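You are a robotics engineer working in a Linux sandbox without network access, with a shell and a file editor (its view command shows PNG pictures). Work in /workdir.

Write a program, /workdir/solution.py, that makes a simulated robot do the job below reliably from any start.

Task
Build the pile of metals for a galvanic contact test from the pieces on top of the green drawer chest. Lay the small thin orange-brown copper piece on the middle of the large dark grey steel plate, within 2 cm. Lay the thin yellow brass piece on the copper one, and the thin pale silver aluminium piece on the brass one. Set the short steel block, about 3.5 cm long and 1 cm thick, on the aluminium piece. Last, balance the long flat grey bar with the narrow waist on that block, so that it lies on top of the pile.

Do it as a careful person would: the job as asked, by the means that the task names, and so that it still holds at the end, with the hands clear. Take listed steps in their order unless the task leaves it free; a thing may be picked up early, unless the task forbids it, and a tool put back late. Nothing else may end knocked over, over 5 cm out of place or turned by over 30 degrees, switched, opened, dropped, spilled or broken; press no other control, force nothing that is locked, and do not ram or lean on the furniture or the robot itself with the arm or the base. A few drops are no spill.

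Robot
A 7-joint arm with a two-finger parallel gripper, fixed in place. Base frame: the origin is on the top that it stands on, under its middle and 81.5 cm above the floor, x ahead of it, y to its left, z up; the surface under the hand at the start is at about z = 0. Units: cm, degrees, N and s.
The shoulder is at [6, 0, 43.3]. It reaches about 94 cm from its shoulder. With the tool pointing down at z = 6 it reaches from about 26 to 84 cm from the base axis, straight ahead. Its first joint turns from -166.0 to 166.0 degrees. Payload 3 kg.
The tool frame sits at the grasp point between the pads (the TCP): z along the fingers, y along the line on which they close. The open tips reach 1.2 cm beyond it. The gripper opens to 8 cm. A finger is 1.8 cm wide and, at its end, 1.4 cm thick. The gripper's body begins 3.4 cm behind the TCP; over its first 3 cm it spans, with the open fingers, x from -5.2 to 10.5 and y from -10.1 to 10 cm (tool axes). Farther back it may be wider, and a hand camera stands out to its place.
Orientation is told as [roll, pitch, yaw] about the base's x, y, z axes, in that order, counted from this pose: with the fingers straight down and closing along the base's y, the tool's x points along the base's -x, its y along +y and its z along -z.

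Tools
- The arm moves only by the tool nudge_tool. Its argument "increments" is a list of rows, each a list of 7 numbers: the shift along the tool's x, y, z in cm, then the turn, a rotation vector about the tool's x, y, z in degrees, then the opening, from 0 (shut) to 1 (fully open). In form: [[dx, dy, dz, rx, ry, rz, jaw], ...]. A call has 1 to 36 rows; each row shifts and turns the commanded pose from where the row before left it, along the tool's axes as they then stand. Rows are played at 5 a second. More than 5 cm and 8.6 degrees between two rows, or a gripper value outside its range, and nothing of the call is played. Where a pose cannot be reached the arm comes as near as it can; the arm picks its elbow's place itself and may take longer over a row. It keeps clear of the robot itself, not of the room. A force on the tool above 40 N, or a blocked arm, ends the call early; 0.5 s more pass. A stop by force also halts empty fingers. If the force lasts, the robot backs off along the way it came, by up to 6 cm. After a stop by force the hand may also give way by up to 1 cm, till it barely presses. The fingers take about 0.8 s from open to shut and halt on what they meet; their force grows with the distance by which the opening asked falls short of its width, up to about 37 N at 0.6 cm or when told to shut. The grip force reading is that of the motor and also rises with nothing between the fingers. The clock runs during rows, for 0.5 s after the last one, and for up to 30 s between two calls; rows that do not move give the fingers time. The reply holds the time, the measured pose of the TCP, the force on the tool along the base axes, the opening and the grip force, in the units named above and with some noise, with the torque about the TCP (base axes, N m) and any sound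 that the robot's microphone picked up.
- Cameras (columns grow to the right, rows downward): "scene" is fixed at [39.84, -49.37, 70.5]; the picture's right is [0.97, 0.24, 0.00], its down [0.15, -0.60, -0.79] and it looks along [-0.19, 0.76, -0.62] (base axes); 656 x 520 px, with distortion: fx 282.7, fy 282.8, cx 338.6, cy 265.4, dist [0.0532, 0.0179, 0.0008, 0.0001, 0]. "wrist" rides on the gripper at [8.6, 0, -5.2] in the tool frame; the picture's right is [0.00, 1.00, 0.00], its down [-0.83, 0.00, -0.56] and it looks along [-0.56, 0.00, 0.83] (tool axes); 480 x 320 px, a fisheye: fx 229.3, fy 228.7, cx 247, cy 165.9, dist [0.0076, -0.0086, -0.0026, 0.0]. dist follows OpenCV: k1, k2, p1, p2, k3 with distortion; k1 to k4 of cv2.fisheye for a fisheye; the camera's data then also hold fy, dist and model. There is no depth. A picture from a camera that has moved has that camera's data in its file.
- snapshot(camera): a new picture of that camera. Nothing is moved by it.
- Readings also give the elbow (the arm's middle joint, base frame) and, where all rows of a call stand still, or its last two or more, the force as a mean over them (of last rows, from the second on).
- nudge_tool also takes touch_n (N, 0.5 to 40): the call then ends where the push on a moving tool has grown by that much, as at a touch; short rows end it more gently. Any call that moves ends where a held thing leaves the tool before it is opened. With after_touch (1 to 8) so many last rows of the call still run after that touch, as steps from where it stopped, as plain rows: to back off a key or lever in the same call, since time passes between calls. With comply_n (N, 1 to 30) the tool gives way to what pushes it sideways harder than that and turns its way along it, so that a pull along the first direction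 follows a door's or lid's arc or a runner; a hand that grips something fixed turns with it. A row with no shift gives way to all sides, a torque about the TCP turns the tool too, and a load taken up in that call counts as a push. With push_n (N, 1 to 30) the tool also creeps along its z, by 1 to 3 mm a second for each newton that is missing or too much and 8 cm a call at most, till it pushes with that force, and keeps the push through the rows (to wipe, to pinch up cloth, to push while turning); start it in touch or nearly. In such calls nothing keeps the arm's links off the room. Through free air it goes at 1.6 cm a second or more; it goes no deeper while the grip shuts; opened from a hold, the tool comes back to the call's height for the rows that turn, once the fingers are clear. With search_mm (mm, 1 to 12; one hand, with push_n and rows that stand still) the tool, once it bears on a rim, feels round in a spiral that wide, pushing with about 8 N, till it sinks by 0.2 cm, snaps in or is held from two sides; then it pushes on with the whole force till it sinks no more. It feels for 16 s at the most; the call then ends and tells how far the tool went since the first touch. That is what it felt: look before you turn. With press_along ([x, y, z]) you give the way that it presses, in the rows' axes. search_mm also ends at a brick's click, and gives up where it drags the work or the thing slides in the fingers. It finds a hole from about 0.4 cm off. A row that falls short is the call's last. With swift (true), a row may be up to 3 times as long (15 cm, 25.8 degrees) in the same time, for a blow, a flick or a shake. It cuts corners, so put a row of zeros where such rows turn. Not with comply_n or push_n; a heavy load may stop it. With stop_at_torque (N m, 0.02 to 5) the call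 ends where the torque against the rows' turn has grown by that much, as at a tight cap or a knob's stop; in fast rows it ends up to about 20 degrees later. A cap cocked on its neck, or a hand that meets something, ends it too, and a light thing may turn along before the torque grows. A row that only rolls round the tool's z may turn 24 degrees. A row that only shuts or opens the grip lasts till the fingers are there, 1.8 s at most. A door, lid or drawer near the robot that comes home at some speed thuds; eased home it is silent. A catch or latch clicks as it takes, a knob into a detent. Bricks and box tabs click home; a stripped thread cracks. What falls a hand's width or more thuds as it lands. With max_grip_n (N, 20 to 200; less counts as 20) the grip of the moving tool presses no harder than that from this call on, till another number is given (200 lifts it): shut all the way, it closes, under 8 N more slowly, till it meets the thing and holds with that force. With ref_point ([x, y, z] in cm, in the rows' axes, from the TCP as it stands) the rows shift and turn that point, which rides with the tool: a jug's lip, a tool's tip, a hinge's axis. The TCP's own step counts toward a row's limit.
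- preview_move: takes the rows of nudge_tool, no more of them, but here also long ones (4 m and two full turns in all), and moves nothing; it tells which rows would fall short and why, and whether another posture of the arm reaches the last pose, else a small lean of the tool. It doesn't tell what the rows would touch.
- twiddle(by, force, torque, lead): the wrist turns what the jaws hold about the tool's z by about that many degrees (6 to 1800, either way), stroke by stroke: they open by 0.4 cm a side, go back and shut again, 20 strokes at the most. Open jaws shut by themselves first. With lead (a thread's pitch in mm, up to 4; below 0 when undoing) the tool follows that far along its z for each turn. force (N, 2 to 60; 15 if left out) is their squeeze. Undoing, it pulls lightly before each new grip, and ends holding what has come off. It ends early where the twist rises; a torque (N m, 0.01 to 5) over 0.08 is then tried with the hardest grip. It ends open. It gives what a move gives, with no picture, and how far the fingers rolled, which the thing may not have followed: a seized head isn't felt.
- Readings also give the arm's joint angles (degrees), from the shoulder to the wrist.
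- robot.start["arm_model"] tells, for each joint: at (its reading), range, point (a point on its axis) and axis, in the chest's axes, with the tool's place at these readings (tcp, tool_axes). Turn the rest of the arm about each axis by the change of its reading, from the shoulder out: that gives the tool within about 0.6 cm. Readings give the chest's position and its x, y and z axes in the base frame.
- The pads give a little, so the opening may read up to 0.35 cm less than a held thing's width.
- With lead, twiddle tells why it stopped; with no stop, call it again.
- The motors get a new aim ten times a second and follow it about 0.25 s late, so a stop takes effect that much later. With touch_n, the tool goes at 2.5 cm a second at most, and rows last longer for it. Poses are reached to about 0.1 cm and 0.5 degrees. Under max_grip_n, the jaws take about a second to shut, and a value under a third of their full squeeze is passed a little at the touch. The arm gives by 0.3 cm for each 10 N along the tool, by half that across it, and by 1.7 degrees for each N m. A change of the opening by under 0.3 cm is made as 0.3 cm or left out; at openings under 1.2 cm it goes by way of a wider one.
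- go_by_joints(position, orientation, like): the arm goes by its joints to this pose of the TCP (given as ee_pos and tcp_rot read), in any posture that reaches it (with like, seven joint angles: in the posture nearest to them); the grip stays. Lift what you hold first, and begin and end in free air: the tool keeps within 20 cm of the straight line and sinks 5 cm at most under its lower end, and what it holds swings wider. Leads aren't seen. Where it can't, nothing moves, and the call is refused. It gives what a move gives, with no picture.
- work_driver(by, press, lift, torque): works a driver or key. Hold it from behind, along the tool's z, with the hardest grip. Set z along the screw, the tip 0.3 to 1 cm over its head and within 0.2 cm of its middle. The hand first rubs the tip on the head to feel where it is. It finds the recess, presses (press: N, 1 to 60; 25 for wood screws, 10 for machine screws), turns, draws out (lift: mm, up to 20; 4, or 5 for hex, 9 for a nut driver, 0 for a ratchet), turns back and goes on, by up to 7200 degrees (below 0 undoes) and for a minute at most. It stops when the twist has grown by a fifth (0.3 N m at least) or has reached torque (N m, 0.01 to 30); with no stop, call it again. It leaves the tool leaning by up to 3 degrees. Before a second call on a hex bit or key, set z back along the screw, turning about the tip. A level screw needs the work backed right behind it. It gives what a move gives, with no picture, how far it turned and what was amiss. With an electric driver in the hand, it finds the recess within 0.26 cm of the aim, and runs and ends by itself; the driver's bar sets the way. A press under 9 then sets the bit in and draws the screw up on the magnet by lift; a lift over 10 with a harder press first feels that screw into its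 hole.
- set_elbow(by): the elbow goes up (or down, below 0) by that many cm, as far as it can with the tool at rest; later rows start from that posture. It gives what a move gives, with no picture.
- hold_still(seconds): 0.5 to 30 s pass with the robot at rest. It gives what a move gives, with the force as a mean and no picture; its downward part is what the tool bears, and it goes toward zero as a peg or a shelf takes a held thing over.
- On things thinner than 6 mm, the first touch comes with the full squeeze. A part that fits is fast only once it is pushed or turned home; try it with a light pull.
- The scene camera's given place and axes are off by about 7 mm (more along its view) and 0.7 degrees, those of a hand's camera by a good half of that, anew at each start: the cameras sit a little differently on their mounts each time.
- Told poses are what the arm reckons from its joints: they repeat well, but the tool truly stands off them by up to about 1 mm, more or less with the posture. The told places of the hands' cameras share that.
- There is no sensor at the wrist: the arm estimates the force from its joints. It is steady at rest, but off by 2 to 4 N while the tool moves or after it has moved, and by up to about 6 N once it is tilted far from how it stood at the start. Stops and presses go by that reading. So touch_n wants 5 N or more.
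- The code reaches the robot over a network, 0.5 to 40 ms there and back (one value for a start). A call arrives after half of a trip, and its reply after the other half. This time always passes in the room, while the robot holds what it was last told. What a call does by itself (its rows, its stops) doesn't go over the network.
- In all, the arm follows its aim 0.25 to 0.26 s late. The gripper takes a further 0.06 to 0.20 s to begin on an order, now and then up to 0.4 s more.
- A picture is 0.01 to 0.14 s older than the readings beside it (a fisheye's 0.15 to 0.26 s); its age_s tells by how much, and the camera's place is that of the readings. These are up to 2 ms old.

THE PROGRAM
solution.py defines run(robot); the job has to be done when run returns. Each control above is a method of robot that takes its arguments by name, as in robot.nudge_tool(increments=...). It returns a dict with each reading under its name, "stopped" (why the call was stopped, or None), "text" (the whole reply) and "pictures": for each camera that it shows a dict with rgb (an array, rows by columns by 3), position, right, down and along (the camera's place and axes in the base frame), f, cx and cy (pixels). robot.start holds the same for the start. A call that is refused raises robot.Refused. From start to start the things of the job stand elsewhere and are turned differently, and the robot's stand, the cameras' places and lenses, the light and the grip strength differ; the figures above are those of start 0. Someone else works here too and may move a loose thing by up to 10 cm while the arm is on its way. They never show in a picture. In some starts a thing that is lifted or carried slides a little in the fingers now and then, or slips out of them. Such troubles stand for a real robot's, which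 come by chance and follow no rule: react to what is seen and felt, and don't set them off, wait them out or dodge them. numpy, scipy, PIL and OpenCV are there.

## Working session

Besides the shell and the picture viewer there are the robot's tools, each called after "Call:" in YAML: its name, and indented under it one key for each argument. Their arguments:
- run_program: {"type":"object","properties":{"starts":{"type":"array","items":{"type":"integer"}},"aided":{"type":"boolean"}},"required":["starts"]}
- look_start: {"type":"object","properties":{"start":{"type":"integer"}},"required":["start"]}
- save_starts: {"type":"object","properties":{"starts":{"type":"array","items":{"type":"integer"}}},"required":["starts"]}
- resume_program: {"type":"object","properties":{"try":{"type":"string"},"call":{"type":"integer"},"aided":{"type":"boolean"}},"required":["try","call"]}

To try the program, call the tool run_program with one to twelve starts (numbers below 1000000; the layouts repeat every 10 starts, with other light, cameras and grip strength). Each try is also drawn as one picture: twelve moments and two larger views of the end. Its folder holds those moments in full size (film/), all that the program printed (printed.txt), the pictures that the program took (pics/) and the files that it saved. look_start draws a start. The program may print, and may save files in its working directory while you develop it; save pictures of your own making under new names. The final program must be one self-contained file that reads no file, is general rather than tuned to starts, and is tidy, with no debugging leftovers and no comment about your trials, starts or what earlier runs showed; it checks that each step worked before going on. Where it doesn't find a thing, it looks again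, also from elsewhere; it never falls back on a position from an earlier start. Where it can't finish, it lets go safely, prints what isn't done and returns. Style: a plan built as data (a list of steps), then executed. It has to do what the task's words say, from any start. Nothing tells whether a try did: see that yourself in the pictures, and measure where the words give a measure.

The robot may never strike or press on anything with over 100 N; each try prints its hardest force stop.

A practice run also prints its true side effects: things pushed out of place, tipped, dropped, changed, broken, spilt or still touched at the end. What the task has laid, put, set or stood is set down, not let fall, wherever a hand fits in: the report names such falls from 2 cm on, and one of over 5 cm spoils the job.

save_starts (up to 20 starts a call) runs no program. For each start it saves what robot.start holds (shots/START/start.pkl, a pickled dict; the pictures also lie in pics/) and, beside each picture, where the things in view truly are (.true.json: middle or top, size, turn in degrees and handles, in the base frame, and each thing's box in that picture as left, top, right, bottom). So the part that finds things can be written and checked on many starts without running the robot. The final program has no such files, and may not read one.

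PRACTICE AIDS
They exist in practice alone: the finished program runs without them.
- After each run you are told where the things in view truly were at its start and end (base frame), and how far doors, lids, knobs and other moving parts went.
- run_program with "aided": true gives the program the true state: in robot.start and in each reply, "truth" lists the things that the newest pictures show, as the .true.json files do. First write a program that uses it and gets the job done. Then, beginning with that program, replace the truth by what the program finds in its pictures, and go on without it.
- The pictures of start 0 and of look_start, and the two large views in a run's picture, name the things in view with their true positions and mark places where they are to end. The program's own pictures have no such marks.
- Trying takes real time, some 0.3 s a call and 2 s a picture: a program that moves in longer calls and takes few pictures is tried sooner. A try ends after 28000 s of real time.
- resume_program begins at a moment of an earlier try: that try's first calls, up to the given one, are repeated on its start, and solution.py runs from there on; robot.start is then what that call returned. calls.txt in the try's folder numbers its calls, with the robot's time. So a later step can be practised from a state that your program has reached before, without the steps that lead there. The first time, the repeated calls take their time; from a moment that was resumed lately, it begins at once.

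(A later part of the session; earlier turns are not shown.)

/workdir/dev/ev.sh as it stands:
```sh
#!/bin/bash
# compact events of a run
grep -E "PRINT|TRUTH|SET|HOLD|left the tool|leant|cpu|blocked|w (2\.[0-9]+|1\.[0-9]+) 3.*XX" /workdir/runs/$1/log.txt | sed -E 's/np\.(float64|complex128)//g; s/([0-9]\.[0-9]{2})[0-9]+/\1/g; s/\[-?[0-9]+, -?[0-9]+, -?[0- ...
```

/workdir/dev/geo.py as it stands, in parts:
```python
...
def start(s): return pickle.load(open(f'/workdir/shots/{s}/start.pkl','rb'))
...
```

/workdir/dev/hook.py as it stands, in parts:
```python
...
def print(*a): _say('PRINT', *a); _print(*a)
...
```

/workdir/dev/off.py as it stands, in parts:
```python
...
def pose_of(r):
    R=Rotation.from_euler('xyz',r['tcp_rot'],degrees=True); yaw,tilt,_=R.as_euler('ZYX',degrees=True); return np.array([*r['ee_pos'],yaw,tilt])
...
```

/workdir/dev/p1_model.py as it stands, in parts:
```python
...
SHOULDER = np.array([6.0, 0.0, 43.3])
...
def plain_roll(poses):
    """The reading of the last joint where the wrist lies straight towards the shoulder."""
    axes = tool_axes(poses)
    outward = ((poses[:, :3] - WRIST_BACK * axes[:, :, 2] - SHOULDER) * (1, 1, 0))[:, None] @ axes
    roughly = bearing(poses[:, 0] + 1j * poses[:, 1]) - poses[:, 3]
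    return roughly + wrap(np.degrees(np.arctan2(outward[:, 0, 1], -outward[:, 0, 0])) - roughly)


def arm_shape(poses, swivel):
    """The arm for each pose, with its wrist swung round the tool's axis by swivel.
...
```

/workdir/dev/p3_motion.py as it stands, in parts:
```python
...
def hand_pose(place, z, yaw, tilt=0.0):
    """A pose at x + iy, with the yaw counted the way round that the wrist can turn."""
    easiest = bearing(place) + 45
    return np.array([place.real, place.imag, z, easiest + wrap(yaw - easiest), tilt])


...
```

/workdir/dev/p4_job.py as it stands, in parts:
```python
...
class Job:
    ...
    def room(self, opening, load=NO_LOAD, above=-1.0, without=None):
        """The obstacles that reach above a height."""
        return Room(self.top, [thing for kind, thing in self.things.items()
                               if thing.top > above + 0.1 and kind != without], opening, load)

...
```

Call:
run_program:
  starts: [5,6,7]
  aided: true

```text
start 5: the program ran to its end; ended at 213 s after 200 calls; force stops 0; side effects: none; picture: runs/010_start5/film.png
truly, at the start (base frame, cm): copper coupon middle [59.2, 49.4, 0.2], turned -45.0 degrees; mould base plate middle [32.1, 45.7, 0.4], turned 90.0 degrees; brass coupon middle [24.1, 17.5, 0.2], turned -96.0 degrees; aluminium coupon middle [21.6, 38.1, 0.2], turned 32.0 degrees; gauge block middle [10.6, 19.9, 0.5], turned -131.0 degrees; tensile bar middle [39.4, 61.7, 0.2], turned 163.0 degrees; tape measure middle [29.0, 61.6, 3.3], turned 166.0 degrees; specimen archive drawer A2 middle [46.3, 39.4, -11.1], slid to 0.0 (shut 0.0, open 33.5)
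truly, at the end (base frame, cm): copper coupon middle [59.2, 49.4, 0.2], turned -45.0 degrees; mould base plate middle [32.1, 45.7, 0.4], turned 90.0 degrees; brass coupon middle [24.1, 17.5, 0.2], turned -96.0 degrees; aluminium coupon middle [21.6, 38.1, 0.2], turned 32.0 degrees; gauge block middle [10.6, 19.9, 0.5], turned -131.0 degrees; tensile bar middle [39.4, 61.7, 0.2], turned 163.0 degrees; specimen archive drawer A1 middle [11.5, 4.6, -11.1], slid to 0.0 (shut 0.0, open 33.5); tape measure middle [29.0, 61.6, 3.3], turned 166.0 degrees; specimen archive drawer A2 middle [46.3, 39.4, -11.1], slid to 0.0 (shut 0.0, open 33.5)
truly, parts that move: specimen archive drawer A2 slides from 0 (shut) to 335 (open) mm: 0 at the start, 0 to 0 on the way, 0 at the end; specimen archive drawer A1 slides from 0 (shut) to 335 (open) mm: 0 at the start, 0 to 0 on the way, 0 at the end
Looking again: the forearm does not get clear of the wall.
Looking again: the forearm does not get clear of the wall.
Looking again: the forearm does not get clear of the wall.
Looking again: the forearm does not get clear of the wall.
Looking again: the forearm does not get clear of the wall.
Looking again: the forearm does not get clear of the wall.
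Looking again: the forearm does not get clear of the wall.
Looking again: the forearm does not get clear of the wall.
Looking again: the forearm does not get clear of the wall.
Looking again: the forearm does not get clear of the wall.
Looking again: the forearm does not get clear of the wall.
Looking again: the forearm does not get clear of the wall.
Looking again: the forearm does not get clear of the wall.
Looking again: the forearm does not get clear of the wall.
Looking again: the forearm does not get clear of the wall.
Looking again: the forearm does not get clear of the wall.
Looking again: the forearm does not get clear of the wall.
Looking again: the forearm does not get clear of the wall.
Looking again: the forearm does not get clear of the wall.
Looking again: the forearm does not get clear of the wall.
Not done: the copper piece is not on the steel plate.
Not done: the brass piece is not on the copper piece.
Not done: the aluminium piece is not on the brass piece.
Not done: the steel block is not on the aluminium piece.
Not done: the flat bar is not on the steel block.

start 6: the program ran to its end; ended at 457 s after 402 calls; force stops 0; side effects: none; picture: runs/010_start6/film.png
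truly, at the start (base frame, cm): copper coupon middle [74.2, -8.8, 0.2], turned -90.0 degrees; mould base plate middle [50.7, -11.0, 0.4], turned -1.0 degrees; brass coupon middle [25.7, 2.4, 0.2], turned -34.0 degrees; aluminium coupon middle [27.6, 8.4, 0.2], turned 9.0 degrees; gauge block middle [35.4, 1.8, 0.5], turned 17.0 degrees; tensile bar middle [73.1, 13.6, 0.2], turned 57.0 degrees
truly, at the end (base frame, cm): copper coupon middle [50.7, -11.0, 0.9], turned 179.0 degrees; mould base plate middle [50.7, -11.0, 0.4], turned -1.0 degrees; brass coupon middle [50.7, -11.0, 1.2], turned -1.0 degrees; aluminium coupon middle [50.7, -11.1, 1.5], turned -1.0 degrees; gauge block middle [50.7, -11.0, 2.2], turned -1.0 degrees; tensile bar middle [50.6, -10.8, 2.9], turned 0.0 degrees; specimen archive drawer A2 middle [60.6, -4.9, -11.1], slid to 0.0 (shut 0.0, open 33.5); tape measure middle [75.8, 23.6, 3.3], turned 59.0 degrees; steel coupon middle [26.8, -10.8, -12.5], turned 71.0 degrees
truly, parts that move: specimen archive drawer A2 slides from 0 (shut) to 335 (open) mm: 0 at the start, 0 to 0 on the way, 0 at the end; specimen archive drawer A4 slides from 0 (shut) to 335 (open) mm: 0 at the start, 0 to 0 on the way, 0 at the end; specimen archive drawer A6 slides from 0 (shut) to 335 (open) mm: 0 at the start, 0 to 0 on the way, 0 at the end; specimen archive drawer A1 slides from 0 (shut) to 335 (open) mm: 0 at the start, 0 to 0 on the way, 0 at the end; specimen archive drawer A3 slides from 0 (shut) to 335 (open) mm: 0 at the start, 0 to 0 on the way, 0 at the end; specimen archive drawer A5 slides from 0 (shut) to 335 (open) mm: 0 at the start, 0 to 0 on the way, 0 at the end
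Looking again: stopped in row 3: the held thing left the tool; the commanded pose is now the measured one.
The copper piece lies on the steel plate.
Looking again: stopped in row 3: the held thing left the tool; the commanded pose is now the measured one.
Looking again: stopped in row 3: the held thing left the tool; the commanded pose is now the measured one.
The aluminium piece lies on the brass piece.
The steel block lies on the aluminium piece.
The flat bar lies on the steel block.

start 7: the program ran to its end; ended at 281 s after 232 calls; force stops 0; side effects: none; picture: runs/010_start7/film.png
truly, at the start (base frame, cm): copper coupon middle [50.6, -56.1, 0.2], turned -135.0 degrees; mould base plate middle [40.7, -20.8, 0.4], turned 142.0 degrees; brass coupon middle [5.2, -21.8, 0.2], turned -145.0 degrees; aluminium coupon middle [14.7, -34.6, 0.2], turned -140.0 degrees; gauge block middle [33.7, -32.0, 0.5], turned 169.0 degrees; tensile bar middle [54.8, -40.3, 0.2], turned 147.0 degrees; tape measure middle [44.8, -37.6, 3.3], turned 150.0 degrees; specimen archive drawer A2 middle [39.4, -46.3, -11.1], slid to 0.0 (shut 0.0, open 33.5)
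truly, at the end (base frame, cm): copper coupon middle [40.8, -20.8, 0.9], turned 142.0 degrees; mould base plate middle [40.7, -20.8, 0.4], turned 142.0 degrees; aluminium coupon middle [40.8, -20.9, 1.5], turned 141.0 degrees; gauge block middle [40.8, -20.7, 2.2], turned 141.0 degrees; tensile bar middle [40.7, -20.7, 2.9], turned -38.0 degrees; tape measure middle [44.8, -37.6, 3.3], turned 150.0 degrees; specimen archive drawer A2 middle [39.4, -46.3, -11.1], slid to 0.0 (shut 0.0, open 33.5)
truly, parts that move: specimen archive drawer A2 slides from 0 (shut) to 335 (open) mm: 0 at the start, 0 to 0 on the way, 0 at the end; specimen archive drawer A4 slides from 0 (shut) to 335 (open) mm: 0 at the start, 0 to 0 on the way, 0 at the end; specimen archive drawer A6 slides from 0 (shut) to 335 (open) mm: 0 at the start, 0 to 0 on the way, 0 at the end; specimen archive drawer A1 slides from 0 (shut) to 335 (open) mm: 0 at the start, 0 to 0 on the way, 0 at the end; specimen archive drawer A3 slides from 0 (shut) to 335 (open) mm: 0 at the start, 0 to 0 on the way, 0 at the end; specimen archive drawer A5 slides from 0 (shut) to 335 (open) mm: 0 at the start, 0 to 0 on the way, 0 at the end
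The copper piece lies on the steel plate.
The brass piece lies on the copper piece.
The aluminium piece lies on the brass piece.
The steel block lies on the aluminium piece.
The flat bar lies on the steel block.
```

```bash
cd /workdir; grep -v -E "snapshot|SEARCH" runs/010_start5/log.txt | sed -E 's/np\.(float64|complex128)//g; s/([0-9]\.[0-9]{2})[0-9]+/\1/g' | cut -c1-150 | sed -n '12,60p'; dev/ev.sh 010_start6; dev/ev.sh 010_start7; for r in runs/009* runs/010*; do echo $r $(grep -o "wall -\?[0-9][0-9.]*" $r/log.txt | sort -k2 -n | head -1) $(grep -c leant $r/log.txt); done; tail -3 runs/010_start7/calls.txt | cut -c1-200
```

```text
25 nudge 5  [27.45, 33.05, 23.99] [0.0, 0.1, -135.7] F [0.1, 1.2, -0.6] w 7.99 0.1 [26, -5, 32, 157, 5, 26, -171] wall inf  t 27.8  
CALIB [ 0.16  0.27 -0.29 -0.07 -0.16  0.46] Top(yaw=(44.84), far=(84.75), right=(-17.75), left=(26.25), wall=(30.5))
28 nudge 3  [23.26, 31.5, 20.77] [0.1, 0.0, -129.0] F [0.1, 0.3, -0.9] w 7.99 0.0 [28, -3, 34, 164, 4, 19, -173] wall 14.0  t 35.9  
29 nudge 3  [19.0, 29.89, 17.59] [-0.4, 0.1, -122.5] F [1.2, 1.1, 0.3] w 7.99 0.1 [30, 2, 36, 169, -4, 10, -169] wall 14.3  t 37.0  
30 nudge 3  [15.0, 28.25, 14.33] [0.2, -0.2, -115.8] F [1.0, 0.2, -1.2] w 7.99 0.1 [48, 9, 12, 169, -45, 3, -139] wall 19.1  t 38.1  
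31 nudge 3  [10.71, 26.61, 11.08] [-0.3, 0.3, -109.7] F [0.0, -0.1, 0.0] w 7.99 0.1 [102, 24, -36, 165, -71, -15, -112] wall 7.6  t 39.3  
32 go_by 0  [10.71, 26.61, 11.07] [-0.2, 0.3, -109.6] F [-0.7, 0.5, -1.0] w 7.99 0.0 [107, 26, -41, 164, -77, -17, -105] wall 5.9  t 40.1  
33 go_by 0  [10.71, 26.6, 11.07] [-0.2, 0.3, -109.6] F [-0.4, 0.4, -1.1] w 7.99 0.1 [107, 26, -41, 164, -77, -17, -105] wall 6.0  t 40.9  
34 go_by 0  [10.71, 26.6, 11.07] [-0.2, 0.3, -109.6] F [-0.4, 0.6, -1.2] w 7.99 0.0 [107, 26, -41, 164, -77, -17, -105] wall 6.0  t 41.6  
35 go_by 0  [10.71, 26.6, 11.07] [-0.2, 0.2, -109.6] F [-0.6, 0.5, -1.1] w 7.99 0.2 [107, 26, -41, 164, -77, -17, -105] wall 6.0  t 42.3  
36 go_by 0  [10.71, 26.6, 11.07] [-0.2, 0.2, -109.6] F [-0.6, 0.4, -1.1] w 7.99 0.0 [107, 26, -41, 164, -77, -17, -105] wall 6.0  t 43.0  
37 go_by 0  [10.71, 26.6, 11.07] [-0.2, 0.3, -109.6] F [-0.7, 0.6, -1.1] w 7.99 0.0 [107, 26, -41, 164, -77, -17, -105] wall 6.0  t 43.7  
38 go_by 0  [10.71, 26.6, 11.07] [-0.2, 0.2, -109.6] F [-0.5, 0.6, -1.2] w 7.99 0.1 [107, 26, -41, 164, -77, -17, -105] wall 6.0  t 44.5  
39 go_by 0  [10.71, 26.6, 11.07] [-0.2, 0.3, -109.6] F [-0.5, 0.3, -1.0] w 7.99 0.0 [107, 26, -41, 164, -77, -17, -105] wall 6.0  t 45.2  
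PRINT Looking again: the forearm does not get clear of the wall.
40 nudge 1  [10.77, 26.59, 13.07] [-0.2, 0.3, -109.8] F [-0.8, 0.7, -0.2] w 7.99 0.1 [107, 23, -42, 158, -105, -16, -77] wall 7.2  t 46.0  
41 go_by 0  [10.74, 26.61, 13.06] [-0.1, 0.3, -109.6] F [-0.9, 0.6, -0.5] w 7.99 0.0 [99, 22, -33, 155, -119, -14, -63] wall 8.4  t 47.0  
42 go_by 0  [10.72, 26.63, 13.08] [-0.2, 0.2, -109.6] F [-0.2, -0.5, -1.0] w 7.99 0.1 [94, 22, -26, 151, -133, -13, -47] wall 8.5  t 48.0  
43 go_by 0  [10.67, 26.63, 13.05] [-0.1, 0.1, -109.6] F [-0.6, 0.4, -0.7] w 7.99 0.2 [90, 22, -19, 149, -145, -13, -33] wall 8.4  t 49.1  
44 go_by 0  [10.67, 26.62, 13.05] [-0.1, 0.1, -109.6] F [-0.5, 0.8, -0.4] w 7.99 0.1 [90, 22, -20, 149, -145, -13, -33] wall 8.4  t 49.9  
45 go_by 0  [10.68, 26.62, 13.04] [-0.1, 0.1, -109.6] F [0.6, 0.4, -0.9] w 7.99 0.0 [90, 22, -19, 149, -145, -13, -33] wall 8.4  t 50.9  
46 go_by 0  [10.68, 26.61, 13.02] [-0.1, 0.1, -109.6] F [0.6, 0.3, -1.1] w 7.99 0.0 [90, 22, -19, 149, -145, -12, -33] wall 8.3  t 52.0  
47 go_by 0  [10.67, 26.61, 13.02] [-0.1, 0.1, -109.6] F [0.5, 0.4, -1.0] w 7.99 0.1 [90, 22, -19, 149, -145, -12, -33] wall 8.3  t 53.0  
48 go_by 0  [10.68, 26.61, 13.0] [-0.1, 0.1, -109.6] F [-0.5, 1.1, -0.2] w 7.99 0.0 [90, 22, -19, 149, -145, -12, -33] wall 8.4  t 54.0  
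PRINT Looking again: the forearm does not get clear of the wall.
49 go_by 0  [10.67, 26.6, 13.0] [-0.1, 0.1, -109.6] F [-0.7, 1.2, -0.2] w 7.99 0.0 [90, 22, -19, 149, -145, -12, -33] wall 8.4  t 55.1  
50 go_by 0  [10.67, 26.59, 12.98] [-0.1, 0.1, -109.6] F [-0.3, 0.2, -0.2] w 7.99 0.1 [90, 22, -19, 149, -145, -12, -33] wall 8.4  t 56.1  
51 go_by 0  [10.66, 26.58, 12.97] [-0.1, 0.1, -109.6] F [-0.2, 0.8, -0.9] w 7.99 0.0 [90, 22, -19, 149, -145, -12, -33] wall 8.4  t 57.1  
52 go_by 0  [10.66, 26.58, 12.95] [-0.1, 0.1, -109.6] F [0.1, 0.3, -0.2] w 7.99 0.2 [90, 22, -19, 149, -145, -12, -33] wall 8.4  t 58.2  
53 go_by 0  [10.66, 26.57, 12.93] [-0.1, 0.1, -109.6] F [-0.3, 0.0, 0.5] w 7.99 0.0 [90, 22, -19, 149, -145, -12, -33] wall 8.4  t 59.2  
54 go_by 0  [10.65, 26.57, 12.92] [-0.1, 0.1, -109.6] F [-0.4, 0.5, -0.7] w 7.99 0.0 [90, 22, -19, 149, -145, -12, -33] wall 8.4  t 60.3  
55 go_by 0  [10.64, 26.57, 12.9] [-0.1, 0.1, -109.6] F [-1.6, 0.6, 0.1] w 7.99 0.0 [90, 22, -19, 149, -145, -12, -33] wall 8.4  t 61.3  
56 go_by 0  [10.58, 26.57, 12.88] [-0.1, 0.1, -109.6] F [-0.7, 0.0, 0.8] w 7.99 0.0 [90, 22, -19, 149, -144, -12, -33] wall 8.3  t 62.3  
PRINT Looking again: the forearm does not get clear of the wall.
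57 go_by 0  [10.58, 26.57, 12.86] [-0.1, 0.1, -109.6] F [-1.2, 0.6, 0.4] w 7.99 0.0 [90, 22, -19, 149, -144, -12, -33] wall 8.3  t 63.4  
58 go_by 0  [10.58, 26.56, 12.84] [-0.1, 0.1, -109.6] F [-1.3, 0.5, -0.2] w 7.99 0.0 [90, 22, -19, 149, -144, -12, -33] wall 8.4  t 64.4  
59 go_by 0  [10.57, 26.55, 12.83] [-0.1, 0.1, -109.6] F [-1.4, -0.2, 0.9] w 7.99 0.1 [90, 22, -19, 149, -144, -12, -33] wall 8.3  t 65.5  
60 go_by 0  [10.56, 26.55, 12.82] [-0.1, 0.1, -109.6] F [-0.7, -0.2, 0.3] w 7.99 0.1 [89, 22, -19, 149, -144, -12, -33] wall 8.3  t 66.5  
61 go_by 0  [10.55, 26.54, 12.81] [-0.1, 0.1, -109.6] F [-0.6, -0.5, -1.4] w 7.99 0.1 [89, 22, -19, 149, -144, -12, -34] wall 8.3  t 67.5  
62 go_by 0  [10.55, 26.54, 12.8] [-0.1, 0.1, -109.6] F [-0.8, -1.1, -1.2] w 7.99 0.0 [89, 22, -19, 149, -144, -12, -34] wall 8.4  t 68.6  
63 go_by 0  [10.54, 26.53, 12.78] [-0.1, 0.1, -109.6] F [-1.1, -0.1, -0.3] w 7.99 0.0 [89, 22, -19, 149, -144, -12, -34] wall 8.4  t 69.6  
64 go_by 0  [10.54, 26.52, 12.77] [-0.1, 0.1, -109.6] F [-0.6, -0.8, -1.5] w 7.99 0.1 [89, 22, -19, 149, -144, -12, -34] wall 8.4  t 70.7  
PRINT Looking again: the forearm does not get clear of the wall.
65 go_by 0  [10.52, 26.52, 12.73] [-0.1, 0.1, -109.6] F [-0.8, 0.3, -0.4] w 7.99 0.0 [89, 22, -18, 149, -144, -12, -34] wall 8.4  t 71.7  
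66 go_by 0  [10.51, 26.52, 12.72] [-0.1, 0.1, -109.6] F [-0.8, -0.4, -0.3] w 7.99 0.2 [89, 22, -18, 149, -144, -12, -34] wall 8.4  t 72.8  
67 go_by 0  [10.47, 26.5, 12.73] [-0.1, 0.1, -109.6] F [-0.3, -0.6, -0.1] w 7.99 0.0 [89, 22, -18, 149, -144, -12, -34] wall 8.4  t 73.8  
68 go_by 0  [10.47, 26.5, 12.73] [-0.1, 0.1, -109.6] F [-0.2, -0.5, -0.3] w 7.99 0.0 [89, 22, -18, 149, -144, -12, -34] wall 8.4  t 74.8  
69 go_by 0  [10.47, 26.5, 12.72] [-0.1, 0.1, -109.6] F [-1.5, 0.2, 0.0] w 7.99 0.0 [89, 22, -18, 149, -144, -12, -34] wall 8.3  t 75.9  
70 go_by 0  [10.46, 26.49, 12.7] [-0.1, 0.1, -109.6] F [0.1, 0.7, 1.1] w 7.99 0.0 [89, 22, -18, 149, -144, -12, -34] wall 8.4  t 76.9  
HOLD copper piece angle=0, tilt=0, offset=(0j), opening=(4.5)) [0. 0. 3. 0. 0.]
   TRUTH moved copper (74.20 -8.80 y-90.0 z0.00) -> copper (74.30 -8.80 y-90.0 z0.00) [0.0, 0.3]
48 nudge 3  [69.64, -9.15, 4.38] [-0.4, 0.0, 71.8] F [1.2, 0.2, 0.6] w 0.0 24.4  wall 22.3  t 65.5 stopped in row 3: the held thing left the tool
PRINT Looking again: stopped in row 3: the held thing left the tool
HOLD copper piece angle=0, tilt=0, offset=(0j), opening=(4.5)) [0. 0. 3. 0. 0.]
   TRUTH moved copper (71.40 -9.20 y-101.0 z0.00) -> copper (71.40 -9.30 y-102.0 z0.00) [0.0, 0.3]
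SET copper (50.90 -10.91 y-0.6 z0.80) angle=0, tilt=0, offset=(0.03+0.07j), opening=(4.5)) [ 50.87 -10.98   2.2   -0.61   0.  ]
PRINT The copper piece lies on the steel plate.
HOLD brass piece angle=180, tilt=16, offset=(0.13+0j), opening=(4.5)) [0. 0. 3. 0. 0.]
163 nudge 3  [43.43, -2.72, 4.88] [-0.2, 16.3, -12.8] F [-0.4, -0.8, 0.0] w 0.0 24.3  wall 25.2  t 191.8 stopped in row 3: the held thing left the tool
PRINT Looking again: stopped in row 3: the held thing left the tool
HOLD brass piece angle=180, tilt=0, offset=(0j), opening=(4.5)) [0. 0. 3. 0. 0.]
SET brass p(50.89 -10.97 y179.4 z1.10) angle=180, tilt=0, offset=(-0.07+0.07j), opening=(4.5)) [ 50.96 -11.05   2.45  -0.61   0.  ]
237 nudge 4  [50.91, -11.04, 3.76] [-0.1, 0.3, -0.5] F [1.0, -0.4, 0.5] w 0.0 21.9  wall 27.6  t 273.6 stopped in row 3: the held thing left the tool
PRINT Looking again: stopped in row 3: the held thing left the tool
HOLD aluminium piece angle=0, tilt=8, offset=(0.32+0j), opening=(4.5)) [0. 0. 3. 0. 0.]
   TRUTH moved alumini(27.60 8.40 y9.0 z0.00) -> alumini(27.60 8.50 y9.0 z0.00) [0.0, 0.3]
SET alumini(50.85 -10.92 y-0.6 z1.40) angle=0, tilt=8, offset=(0.22+0.10j), opening=(4.5)) [ 50.62 -11.03   2.84  -0.61   8.  ]
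PRINT The aluminium piece lies on the brass piece.
HOLD steel block angle=0, tilt=0, offset=(0j), opening=(3.4)) [0. 0. 3. 0. 0.]
   TRUTH moved steel b(35.40 1.80 y17.0 z0.00) -> steel b(35.40 1.90 y16.0 z0.00) [0.0, 1.0]
SET steel b(50.86 -11.03 y-0.6 z1.70) angle=0, tilt=0, offset=(0j), opening=(3.4)) [ 50.86 -11.03   3.04  -0.61   0.  ]
PRINT The steel block lies on the aluminium piece.
HOLD flat bar angle=0, tilt=0, offset=(0j), opening=(3.25)) [0. 0. 3. 0. 0.]
   TRUTH moved flat ba(73.10 13.60 y57.0 z0.00) -> flat ba(73.10 13.50 y57.0 z0.00) [0.0, 0.4]
SET flat ba(50.82 -10.89 y-0.6 z2.70) angle=0, tilt=0, offset=(-4.53e-16+0.06j), opening=(3.25)) [ 50.82 -10.95   4.09  -0.61   0.  ]
   TRUTH moved steel b(50.60 -11.00 y-1.0 z1.70) -> steel b(50.70 -11.00 y-1.0 z1.70) [1.7, 2.7]
PRINT The flat bar lies on the steel block.
cpu 32.06
HOLD copper piece angle=0, tilt=0, offset=(0j), opening=(4.5)) [0. 0. 3. 0. 0.]
   TRUTH moved copper (50.60 -56.10 y-135.0 z0.00) -> copper (50.40 -55.90 y-135.0 z0.00) [0.0, 0.3]
SET copper (40.86 -20.77 y-37.9 z0.80) angle=0, tilt=0, offset=(0.03+0.01j), opening=(4.5)) [ 40.82 -20.77   2.13 -37.87   0.  ]
PRINT The copper piece lies on the steel plate.
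HOLD brass piece angle=270, tilt=16, offset=(0.13+0j), opening=(7.0)) [0. 0. 3. 0. 0.]
HOLD brass piece angle=180, tilt=16, offset=(0.13+0j), opening=(4.5)) [-2.4 -1.7  3.   0.   0. ]
   TRUTH moved brass p(5.20 -21.80 y-145.0 z0.00) -> brass p(5.20 -21.90 y-145.0 z0.00) [0.0, 0.3]
SET brass p(40.86 -20.77 y142.1 z1.10) angle=180, tilt=16, offset=(0.01-0.01j), opening=(4.5)) [ 40.86 -20.75   2.64 -37.87  16.  ]
PRINT The brass piece lies on the copper piece.
HOLD aluminium piece angle=0, tilt=0, offset=(0j), opening=(4.5)) [0. 0. 3. 0. 0.]
SET alumini(40.90 -20.81 y321.7 z1.40) angle=0, tilt=0, offset=(0.03+0.04j), opening=(4.5)) [ 40.85 -20.83   2.76 -38.32   0.  ]
PRINT The aluminium piece lies on the brass piece.
HOLD steel block angle=0, tilt=0, offset=(0j), opening=(3.4)) [0. 0. 3. 0. 0.]
   TRUTH moved steel b(33.70 -32.00 y169.0 z0.00) -> steel b(33.80 -32.00 y168.0 z0.00) [0.0, 1.0]
SET steel b(40.87 -20.80 y321.2 z1.70) angle=0, tilt=0, offset=(0.01+0.03j), opening=(3.4)) [ 40.84 -20.82   3.06 -38.76   0.  ]
PRINT The steel block lies on the aluminium piece.
HOLD flat bar angle=180, tilt=0, offset=(0j), opening=(3.25)) [0. 0. 3. 0. 0.]
   TRUTH moved flat ba(54.80 -40.30 y147.0 z0.00) -> flat ba(54.70 -40.40 y147.0 z0.00) [0.0, 0.4]
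SET flat ba(40.89 -20.70 y501.7 z2.70) angle=180, tilt=0, offset=(-0.06+0.03j), opening=(3.25)) [ 40.92 -20.76   4.07 -38.32   0.  ]
PRINT The flat bar lies on the steel block.
cpu 12.65
runs/009_start0 wall 2.1 0
runs/009_start3 wall 2.5 0
runs/009_start4 wall 2.1 0
runs/010_start5 wall 5.9 0
runs/010_start6 wall 5.9 0
runs/010_start7 wall 3.1 0
230 278.1 s nudge_tool
231 279.4 s nudge_tool
232 280.5 s go_by_joints
```

```bash
cd /workdir/dev; cp -r /workdir/dev /workdir/dev_v1
cat > /tmp/a.py <<'E'
from off import *
import re
d=geo.start(0); m=d['arm_model']; print(m['range'])
rows=[]
for f in glob.glob('/workdir/runs/009*/log.txt')+glob.glob('/workdir/runs/010*/log.txt'):
    for l in open(f):
        g=re.match(r'(\d+) (nudge|go_by) \d+ (?:touch)? ?(\[.*?\]) (\[.*?\]) F \[.*?\] w \S+ \S+ (\[.*?\])',l)
        if g:
            p=pose_of(dict(ee_pos=eval(g[3]),tcp_rot=eval(g[4]))); p=hand_pose(complex(*p[:2]),*p[2:]); q=eval(g[5])
            sw=q[6]-plain_roll(p[None])[0]; mid,room=arm_shape(p[None],sw); mid0,_=arm_shape(p[None],0)
            rows.append((q[3],np.linalg.norm(mid[0,0]-SHOULDER),np.linalg.norm(mid0[0,0]-SHOULDER),sw,q[5],q[4],q[2],q[1],room[0],int(f.split('start')[1][0]),int(g[1]),*p))
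R=np.array(rows); np.set_printoptions(suppress=True,linewidth=160,precision=1)
for j in range(158,172,2):
    s=R[(R[:,0]>=j)&(R[:,0]<j+2)]
    if len(s): print(j,len(s),s[:,1].min().round(1),s[:,1].max().round(1))
print(R[(R[:,0]>=163)&~((R[:,9]==5)&(R[:,10]>32))])
print('swivel range'); 
for s in (0,3,4,6,7): x=R[R[:,9]==s]; print(s,np.percentile(x[:,3],[0,5,50,95,100]), x[:,4].min())
E
PYTHONPATH=. python /tmp/a.py
```

```text
Traceback (most recent call last):
  File "/tmp/a.py", line 1, in <module>
    from off import *
  File "/workdir/dev/off.py", line 2, in <module>
    exec(open('/workdir/dev/p1_model.py').read()+open('/workdir/dev/p2_vision.py').read()+open('/workdir/dev/p3_motion.py').read()+open('/workdir/dev/p4_job.py').read())
    ~~~~^^^^^^^^^^^^^^^^^^^^^^^^^^^^^^^^^^^^^^^^^^^^^^^^^^^^^^^^^^^^^^^^^^^^^^^^^^^^^^^^^^^^^^^^^^^^^^^^^^^^^^^^^^^^^^^^^^^^^^^^^^^^^^^^^^^^^^^^^^^^^^^^^^^^^^^^^^^^^^^^^
  File "<string>", line 16, in <module>
ModuleNotFoundError: No module named 'cv2'
```

```bash
cd /workdir/dev; cp /tmp/a.py a.py; python a.py
```

```text
[[-164.0, 164.0], [-99.0, 99.0], [-164.0, 164.0], [6.0, 174.0], [-164.0, 164.0], [-33.0, 179.0], [-209.0, 119.0]]
158 138 29.5 30.6
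160 39 28.4 29.5
162 42 27.3 28.4
164 54 26.1 27.2
166 27 25.0 25.9
168 37 23.9 25.0
170 24 22.8 23.9
[[164.   27.2  24.3 ...   4.9 -16.9   0. ]
 [163.   27.3  24.4 ...   4.9 -16.8   0. ]
 [163.   27.7  25.8 ...   2.8 -16.8  -0.1]
 ...
 [167.   25.5  25.5 ...   7.9  16.3   0.1]
 [167.   25.5  25.4 ...   7.9  16.3   0. ]
 [163.   27.8  27.7 ...   4.3  16.3   0. ]]
swivel range
0 [-46.   -5.9  11.7  37.1  52.6] -27.0
3 [-57.  -37.3  -0.3  43.9  49.1] -33.0
4 [-28.3 -10.1   1.4  25.1  36.6] -33.0
6 [-19.9 -12.6   0.2  15.8  26.2] -27.0
7 [-99.5 -43.9  -1.9   3.4  14.1] -22.0
```

```bash
cd /workdir/dev; cat >> a.py <<'E'
print('j4 reach reach0 swivel j6 j5 j3 j2 room start call pose')
for r in R[(R[:,2]<24)&~((R[:,9]==5)&(R[:,10]>32))]: print(' '.join('%6.1f'%x for x in r))
E
python a.py | sed -n '/^j4 reach/,$p'
```

```text
j4 reach reach0 swivel j6 j5 j3 j2 room start call pose
 170.0   23.7   21.9  -35.0  -22.0   41.0   29.0   30.0    6.0    3.0   55.0   29.6    9.6    8.4  -16.8   -0.1
 170.0   23.3   22.9  -14.7    0.0   21.0   -1.0    9.0    9.9    3.0   65.0   36.1   -2.0   14.2  105.5    0.0
 172.0   22.6   22.3  -12.6  -10.0   17.0   10.0   18.0    7.8    3.0   66.0   33.2   -5.7   10.8  105.6    0.0
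 171.0   22.9   22.8   -8.3  -20.0   10.0    7.0   29.0    7.1    3.0   67.0   30.2   -9.3    7.5  105.6    0.0
 171.0   22.9   22.7   -8.4  -20.0   10.0    7.0   28.0    7.1    3.0   70.0   30.1   -9.3    7.6  105.5    0.0
 167.0   25.5   23.7  -36.3  -29.0   39.0   28.0   40.0    2.7    3.0   86.0   29.6    9.4    5.6  -16.4   -0.3
 170.0   23.6   21.7  -36.1  -21.0   44.0   30.0   30.0    6.3    3.0   87.0   29.5    9.4    8.6  -16.4    0.2
 170.0   23.3   23.3   -3.3    0.0    5.0    0.0    9.0    9.9    3.0   97.0   36.4    2.7   14.1    2.8   -0.1
 173.0   22.0   22.0   -2.3  -10.0    3.0    2.0   18.0    6.1    3.0   98.0   33.5    0.6   10.9    2.9   -0.1
 173.0   21.9   21.9   -0.4  -22.0    0.0    0.0   29.0    5.8    3.0   99.0   30.7   -1.6    7.5    2.8   -0.1
 173.0   21.9   21.9   -0.4  -22.0    0.0    0.0   29.0    5.8    3.0  102.0   30.7   -1.6    7.5    2.8   -0.1
 171.0   23.0   23.0   -0.5  -19.0    2.0    0.0   36.0    7.4    3.0  103.0   27.1   -1.7    4.4    2.8    7.7
 171.0   23.1   23.1   -0.7  -18.0    2.0    0.0   36.0    7.9    3.0  109.0   27.2   -1.6    4.4    2.8    8.2
 173.0   22.0   21.5  -17.4  -18.0   21.0   16.0   25.0    6.0    3.0  119.0   29.6    9.3    9.0  -16.0    0.4
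 165.0   26.6   23.9   45.1  -27.0  -49.0  -33.0   39.0    3.2    3.0  154.0   30.3    9.2    6.1  163.8   -0.3
 170.0   23.6   20.9   43.8  -21.0  -52.0  -37.0   28.0    6.2    3.0  155.0   29.3    9.4    9.6  163.8    0.2
 171.0   23.2   22.8  -16.4  -22.0   20.0   14.0   31.0    6.2    3.0  191.0   29.6    9.3    7.1  -16.0    0.3
 171.0   23.0   22.2  -21.5   -4.0   29.0    9.0   13.0    8.9    3.0  192.0   31.1   14.0   12.8  -16.3    0.0
 170.0   23.9   23.6  -13.2    5.0   18.0  -14.0    6.0   11.6    3.0  195.0   34.5   12.8   15.6  -16.1    0.1
 170.0   23.7   22.8   23.0   -2.0  -32.0   -6.0   12.0   11.1    0.0  581.0   30.1   17.1   13.1  171.3    0.0
 170.0   23.4   22.4   25.7  -12.0  -34.0  -19.0   21.0   10.2    0.0  582.0   30.3   12.7   10.3  171.3    0.0
 169.0   23.9   22.9   27.0  -21.0  -32.0  -22.0   31.0    6.4    0.0  583.0   30.5    8.4    7.5  170.9   -0.1
 169.0   23.9   22.8   26.9  -21.0  -32.0  -22.0   31.0    6.3    0.0  586.0   30.5    8.4    7.5  170.8    0.0
 174.0   21.5   20.6  -24.6   15.0   33.0   12.0    7.0    4.4    0.0  587.0   26.6    9.0   13.0  171.6  -16.0
 172.0   22.3   22.3    0.7    8.0   -1.0   -1.0    0.0    6.8    4.0   78.0   35.5   -7.9   17.4  -46.3   -0.2
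 174.0   21.4   21.4    5.5    2.0   -8.0    1.0    5.0    4.3    4.0   79.0   32.2  -11.8   15.2  -45.8    0.3
 174.0   21.5   21.2   14.2   -6.0  -20.0   -9.0   12.0    4.5    4.0   80.0   29.0  -15.6   13.1  -45.8   -0.3
 173.0   21.6   21.3   13.2   -5.0  -19.0   -8.0   12.0    4.7    4.0   92.0   28.9  -15.8   13.0  -46.3   -0.1
 172.0   22.2   22.2   -0.3    8.0    0.0   18.0    0.0    6.7    4.0   93.0   35.4   -8.0   17.4  -46.4   -0.1
 172.0   22.2   22.2   -1.2    8.0    1.0  -11.0   -1.0    6.7    4.0  149.0   35.4   -8.0   17.5  -46.4    0.0
 174.0   21.5   21.2  -12.0    1.0   16.0   -3.0    5.0    4.4    4.0  150.0   32.1  -11.8   15.2  -46.4    0.0
 174.0   21.4   21.3   -9.9   -5.0   14.0    5.0   11.0    4.3    4.0  151.0   28.9  -15.7   13.0  -46.4    0.2
 172.0   22.2   22.2    2.7   -8.0   -4.0   -2.0   16.0    6.7    4.0  218.0   34.1   -1.8   11.7   -1.0   -0.1
 173.0   22.0   22.0    4.1  -22.0   -5.0   -4.0   29.0    5.9    4.0  219.0   30.6   -3.7    7.6   -1.4   -0.1
 173.0   22.0   21.9    4.0  -22.0   -5.0   -4.0   29.0    5.9    4.0  222.0   30.6   -3.7    7.6   -1.5   -0.1
 170.0   23.7   23.7    1.3    5.0   -2.0    0.0    5.0   11.2    4.0  254.0   37.5   -0.1   15.8  145.1    0.1
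 172.0   22.2   22.2   -4.9   -8.0    6.0    4.0   15.0    6.6    4.0  255.0   34.0   -1.9   11.7  145.1   -0.3
 173.0   21.8   21.8   -1.7  -22.0    2.0    2.0   29.0    5.4    4.0  256.0   30.2   -4.0    7.5  145.1    0.1
 173.0   21.8   21.8   -1.8  -22.0    2.0    2.0   29.0    5.4    4.0  259.0   30.2   -4.0    7.5  145.0    0.1
 172.0   22.6   22.6   -0.8  -22.0   -2.0    4.0   37.0    6.3    4.0  260.0   26.7   -1.6    4.4  145.4   -7.8
 172.0   22.6   22.6   -0.5  -21.0   -4.0    4.0   37.0    6.5    4.0  266.0   26.7   -1.6    4.4  145.9   -8.1
 170.0   23.6   23.6    0.9    9.0   -2.0   13.0    1.0   10.9    4.0  295.0   34.3   14.7   17.4  103.3    0.0
 170.0   23.3   23.1   10.7    4.0  -15.0    8.0    6.0   10.0    4.0  296.0   30.6   18.4   15.2  103.4    0.0
 169.0   24.1   23.8   13.8   -2.0  -19.0   -3.0   13.0   12.2    4.0  297.0   27.2   21.9   13.0  103.8    0.0
 168.0   24.9   23.7   26.0   -1.0  -36.0   -2.0   13.0   14.6    4.0  298.0   27.2   21.9   13.0  103.9   -0.1
 168.0   24.9   23.7   27.3   -1.0  -36.0   -2.0   13.0   14.8    4.0  303.0   27.1   22.0   13.0  103.4   -0.1
 169.0   24.2   22.1   32.0  -15.0  -47.0   13.0   20.0    9.1    4.0  304.0   26.9   22.1   13.1  104.0  -15.7
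 169.0   24.3   22.5   32.9    3.0  -45.0   12.0    9.0   12.2    5.0   30.0   15.0   28.2   14.3  244.2   -0.2
 165.0   26.2   21.5   58.3  -15.0  -71.0  -36.0   24.0    9.6    5.0   31.0   10.7   26.6   11.1  250.3    0.3
 164.0   27.2   21.5   65.4  -17.0  -77.0  -41.0   26.0    5.8    5.0   32.0   10.7   26.6   11.1  250.4    0.3
 171.0   22.8   22.7   -5.8    4.0    9.0   -8.0    4.0    8.4    7.0   76.0   20.9  -26.6   15.8  -54.7    0.0
 174.0   21.3   21.2   -8.2   -5.0   12.0    5.0   11.0    4.0    7.0   77.0   16.2  -25.8   13.0  -54.7    0.0
 174.0   21.3   20.9  -16.5  -15.0   22.0   15.0   21.0    4.0    7.0   78.0   11.6  -25.1   10.3  -55.1   -0.2
 173.0   21.9   21.7  -11.4  -22.0   14.0   11.0   30.0    5.6    7.0   79.0    7.0  -24.4    7.6  -55.0    0.2
 173.0   21.9   21.7  -11.4  -22.0   14.0   11.0   30.0    5.6    7.0   82.0    7.0  -24.3    7.5  -55.0    0.2
 171.0   23.1   21.2  -36.7   16.0   48.0    2.0    8.0    9.3    7.0   83.0    3.0  -23.6   13.0 -144.4   15.9
 170.0   23.2   23.2   -0.4    4.0    0.0    0.0    5.0    9.7    6.0  149.0   36.9    2.9   15.7  -24.0    0.0
 174.0   21.2   21.2    0.7   -9.0   -2.0   -1.0   15.0    3.6    6.0  150.0   32.9    2.4   11.7  -19.2    0.0
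 174.0   21.4   20.5   24.5  -27.0  -28.0  -24.0   32.0    3.6    6.0  151.0   28.8    1.7    7.6  -14.3    0.1
 174.0   21.4   20.6   24.4  -27.0  -28.0  -24.0   33.0    3.5    6.0  154.0   28.8    1.7    7.6  -14.4    0.1
 168.0   24.8   23.3   26.0  -12.0  -40.0   -3.0   36.0   10.2    6.0  155.0   25.9    2.6    4.4  -33.1   15.9
 168.0   24.7   23.3   24.7  -11.0  -39.0   -2.0   36.0   10.4    6.0  161.0   25.7    2.6    4.5  -33.7   16.2
 171.0   23.2   23.2    1.4   -6.0   -2.0   -1.0   16.0    9.5    6.0  296.0   34.2    7.7   11.6    9.8    0.0
 171.0   23.0   23.0   -0.1  -19.0    1.0    0.0   28.0    7.4    6.0  297.0   30.6    8.9    7.5    9.8    0.0
 171.0   23.0   23.0   -0.1  -19.0    1.0    0.0   28.0    7.4    6.0  300.0   30.7    8.9    7.6    9.8    0.0
 171.0   23.0   22.9   -3.3   -3.0    4.0    3.0   12.0    8.9    6.0  331.0   35.5    1.9   13.0   16.3    0.1
```

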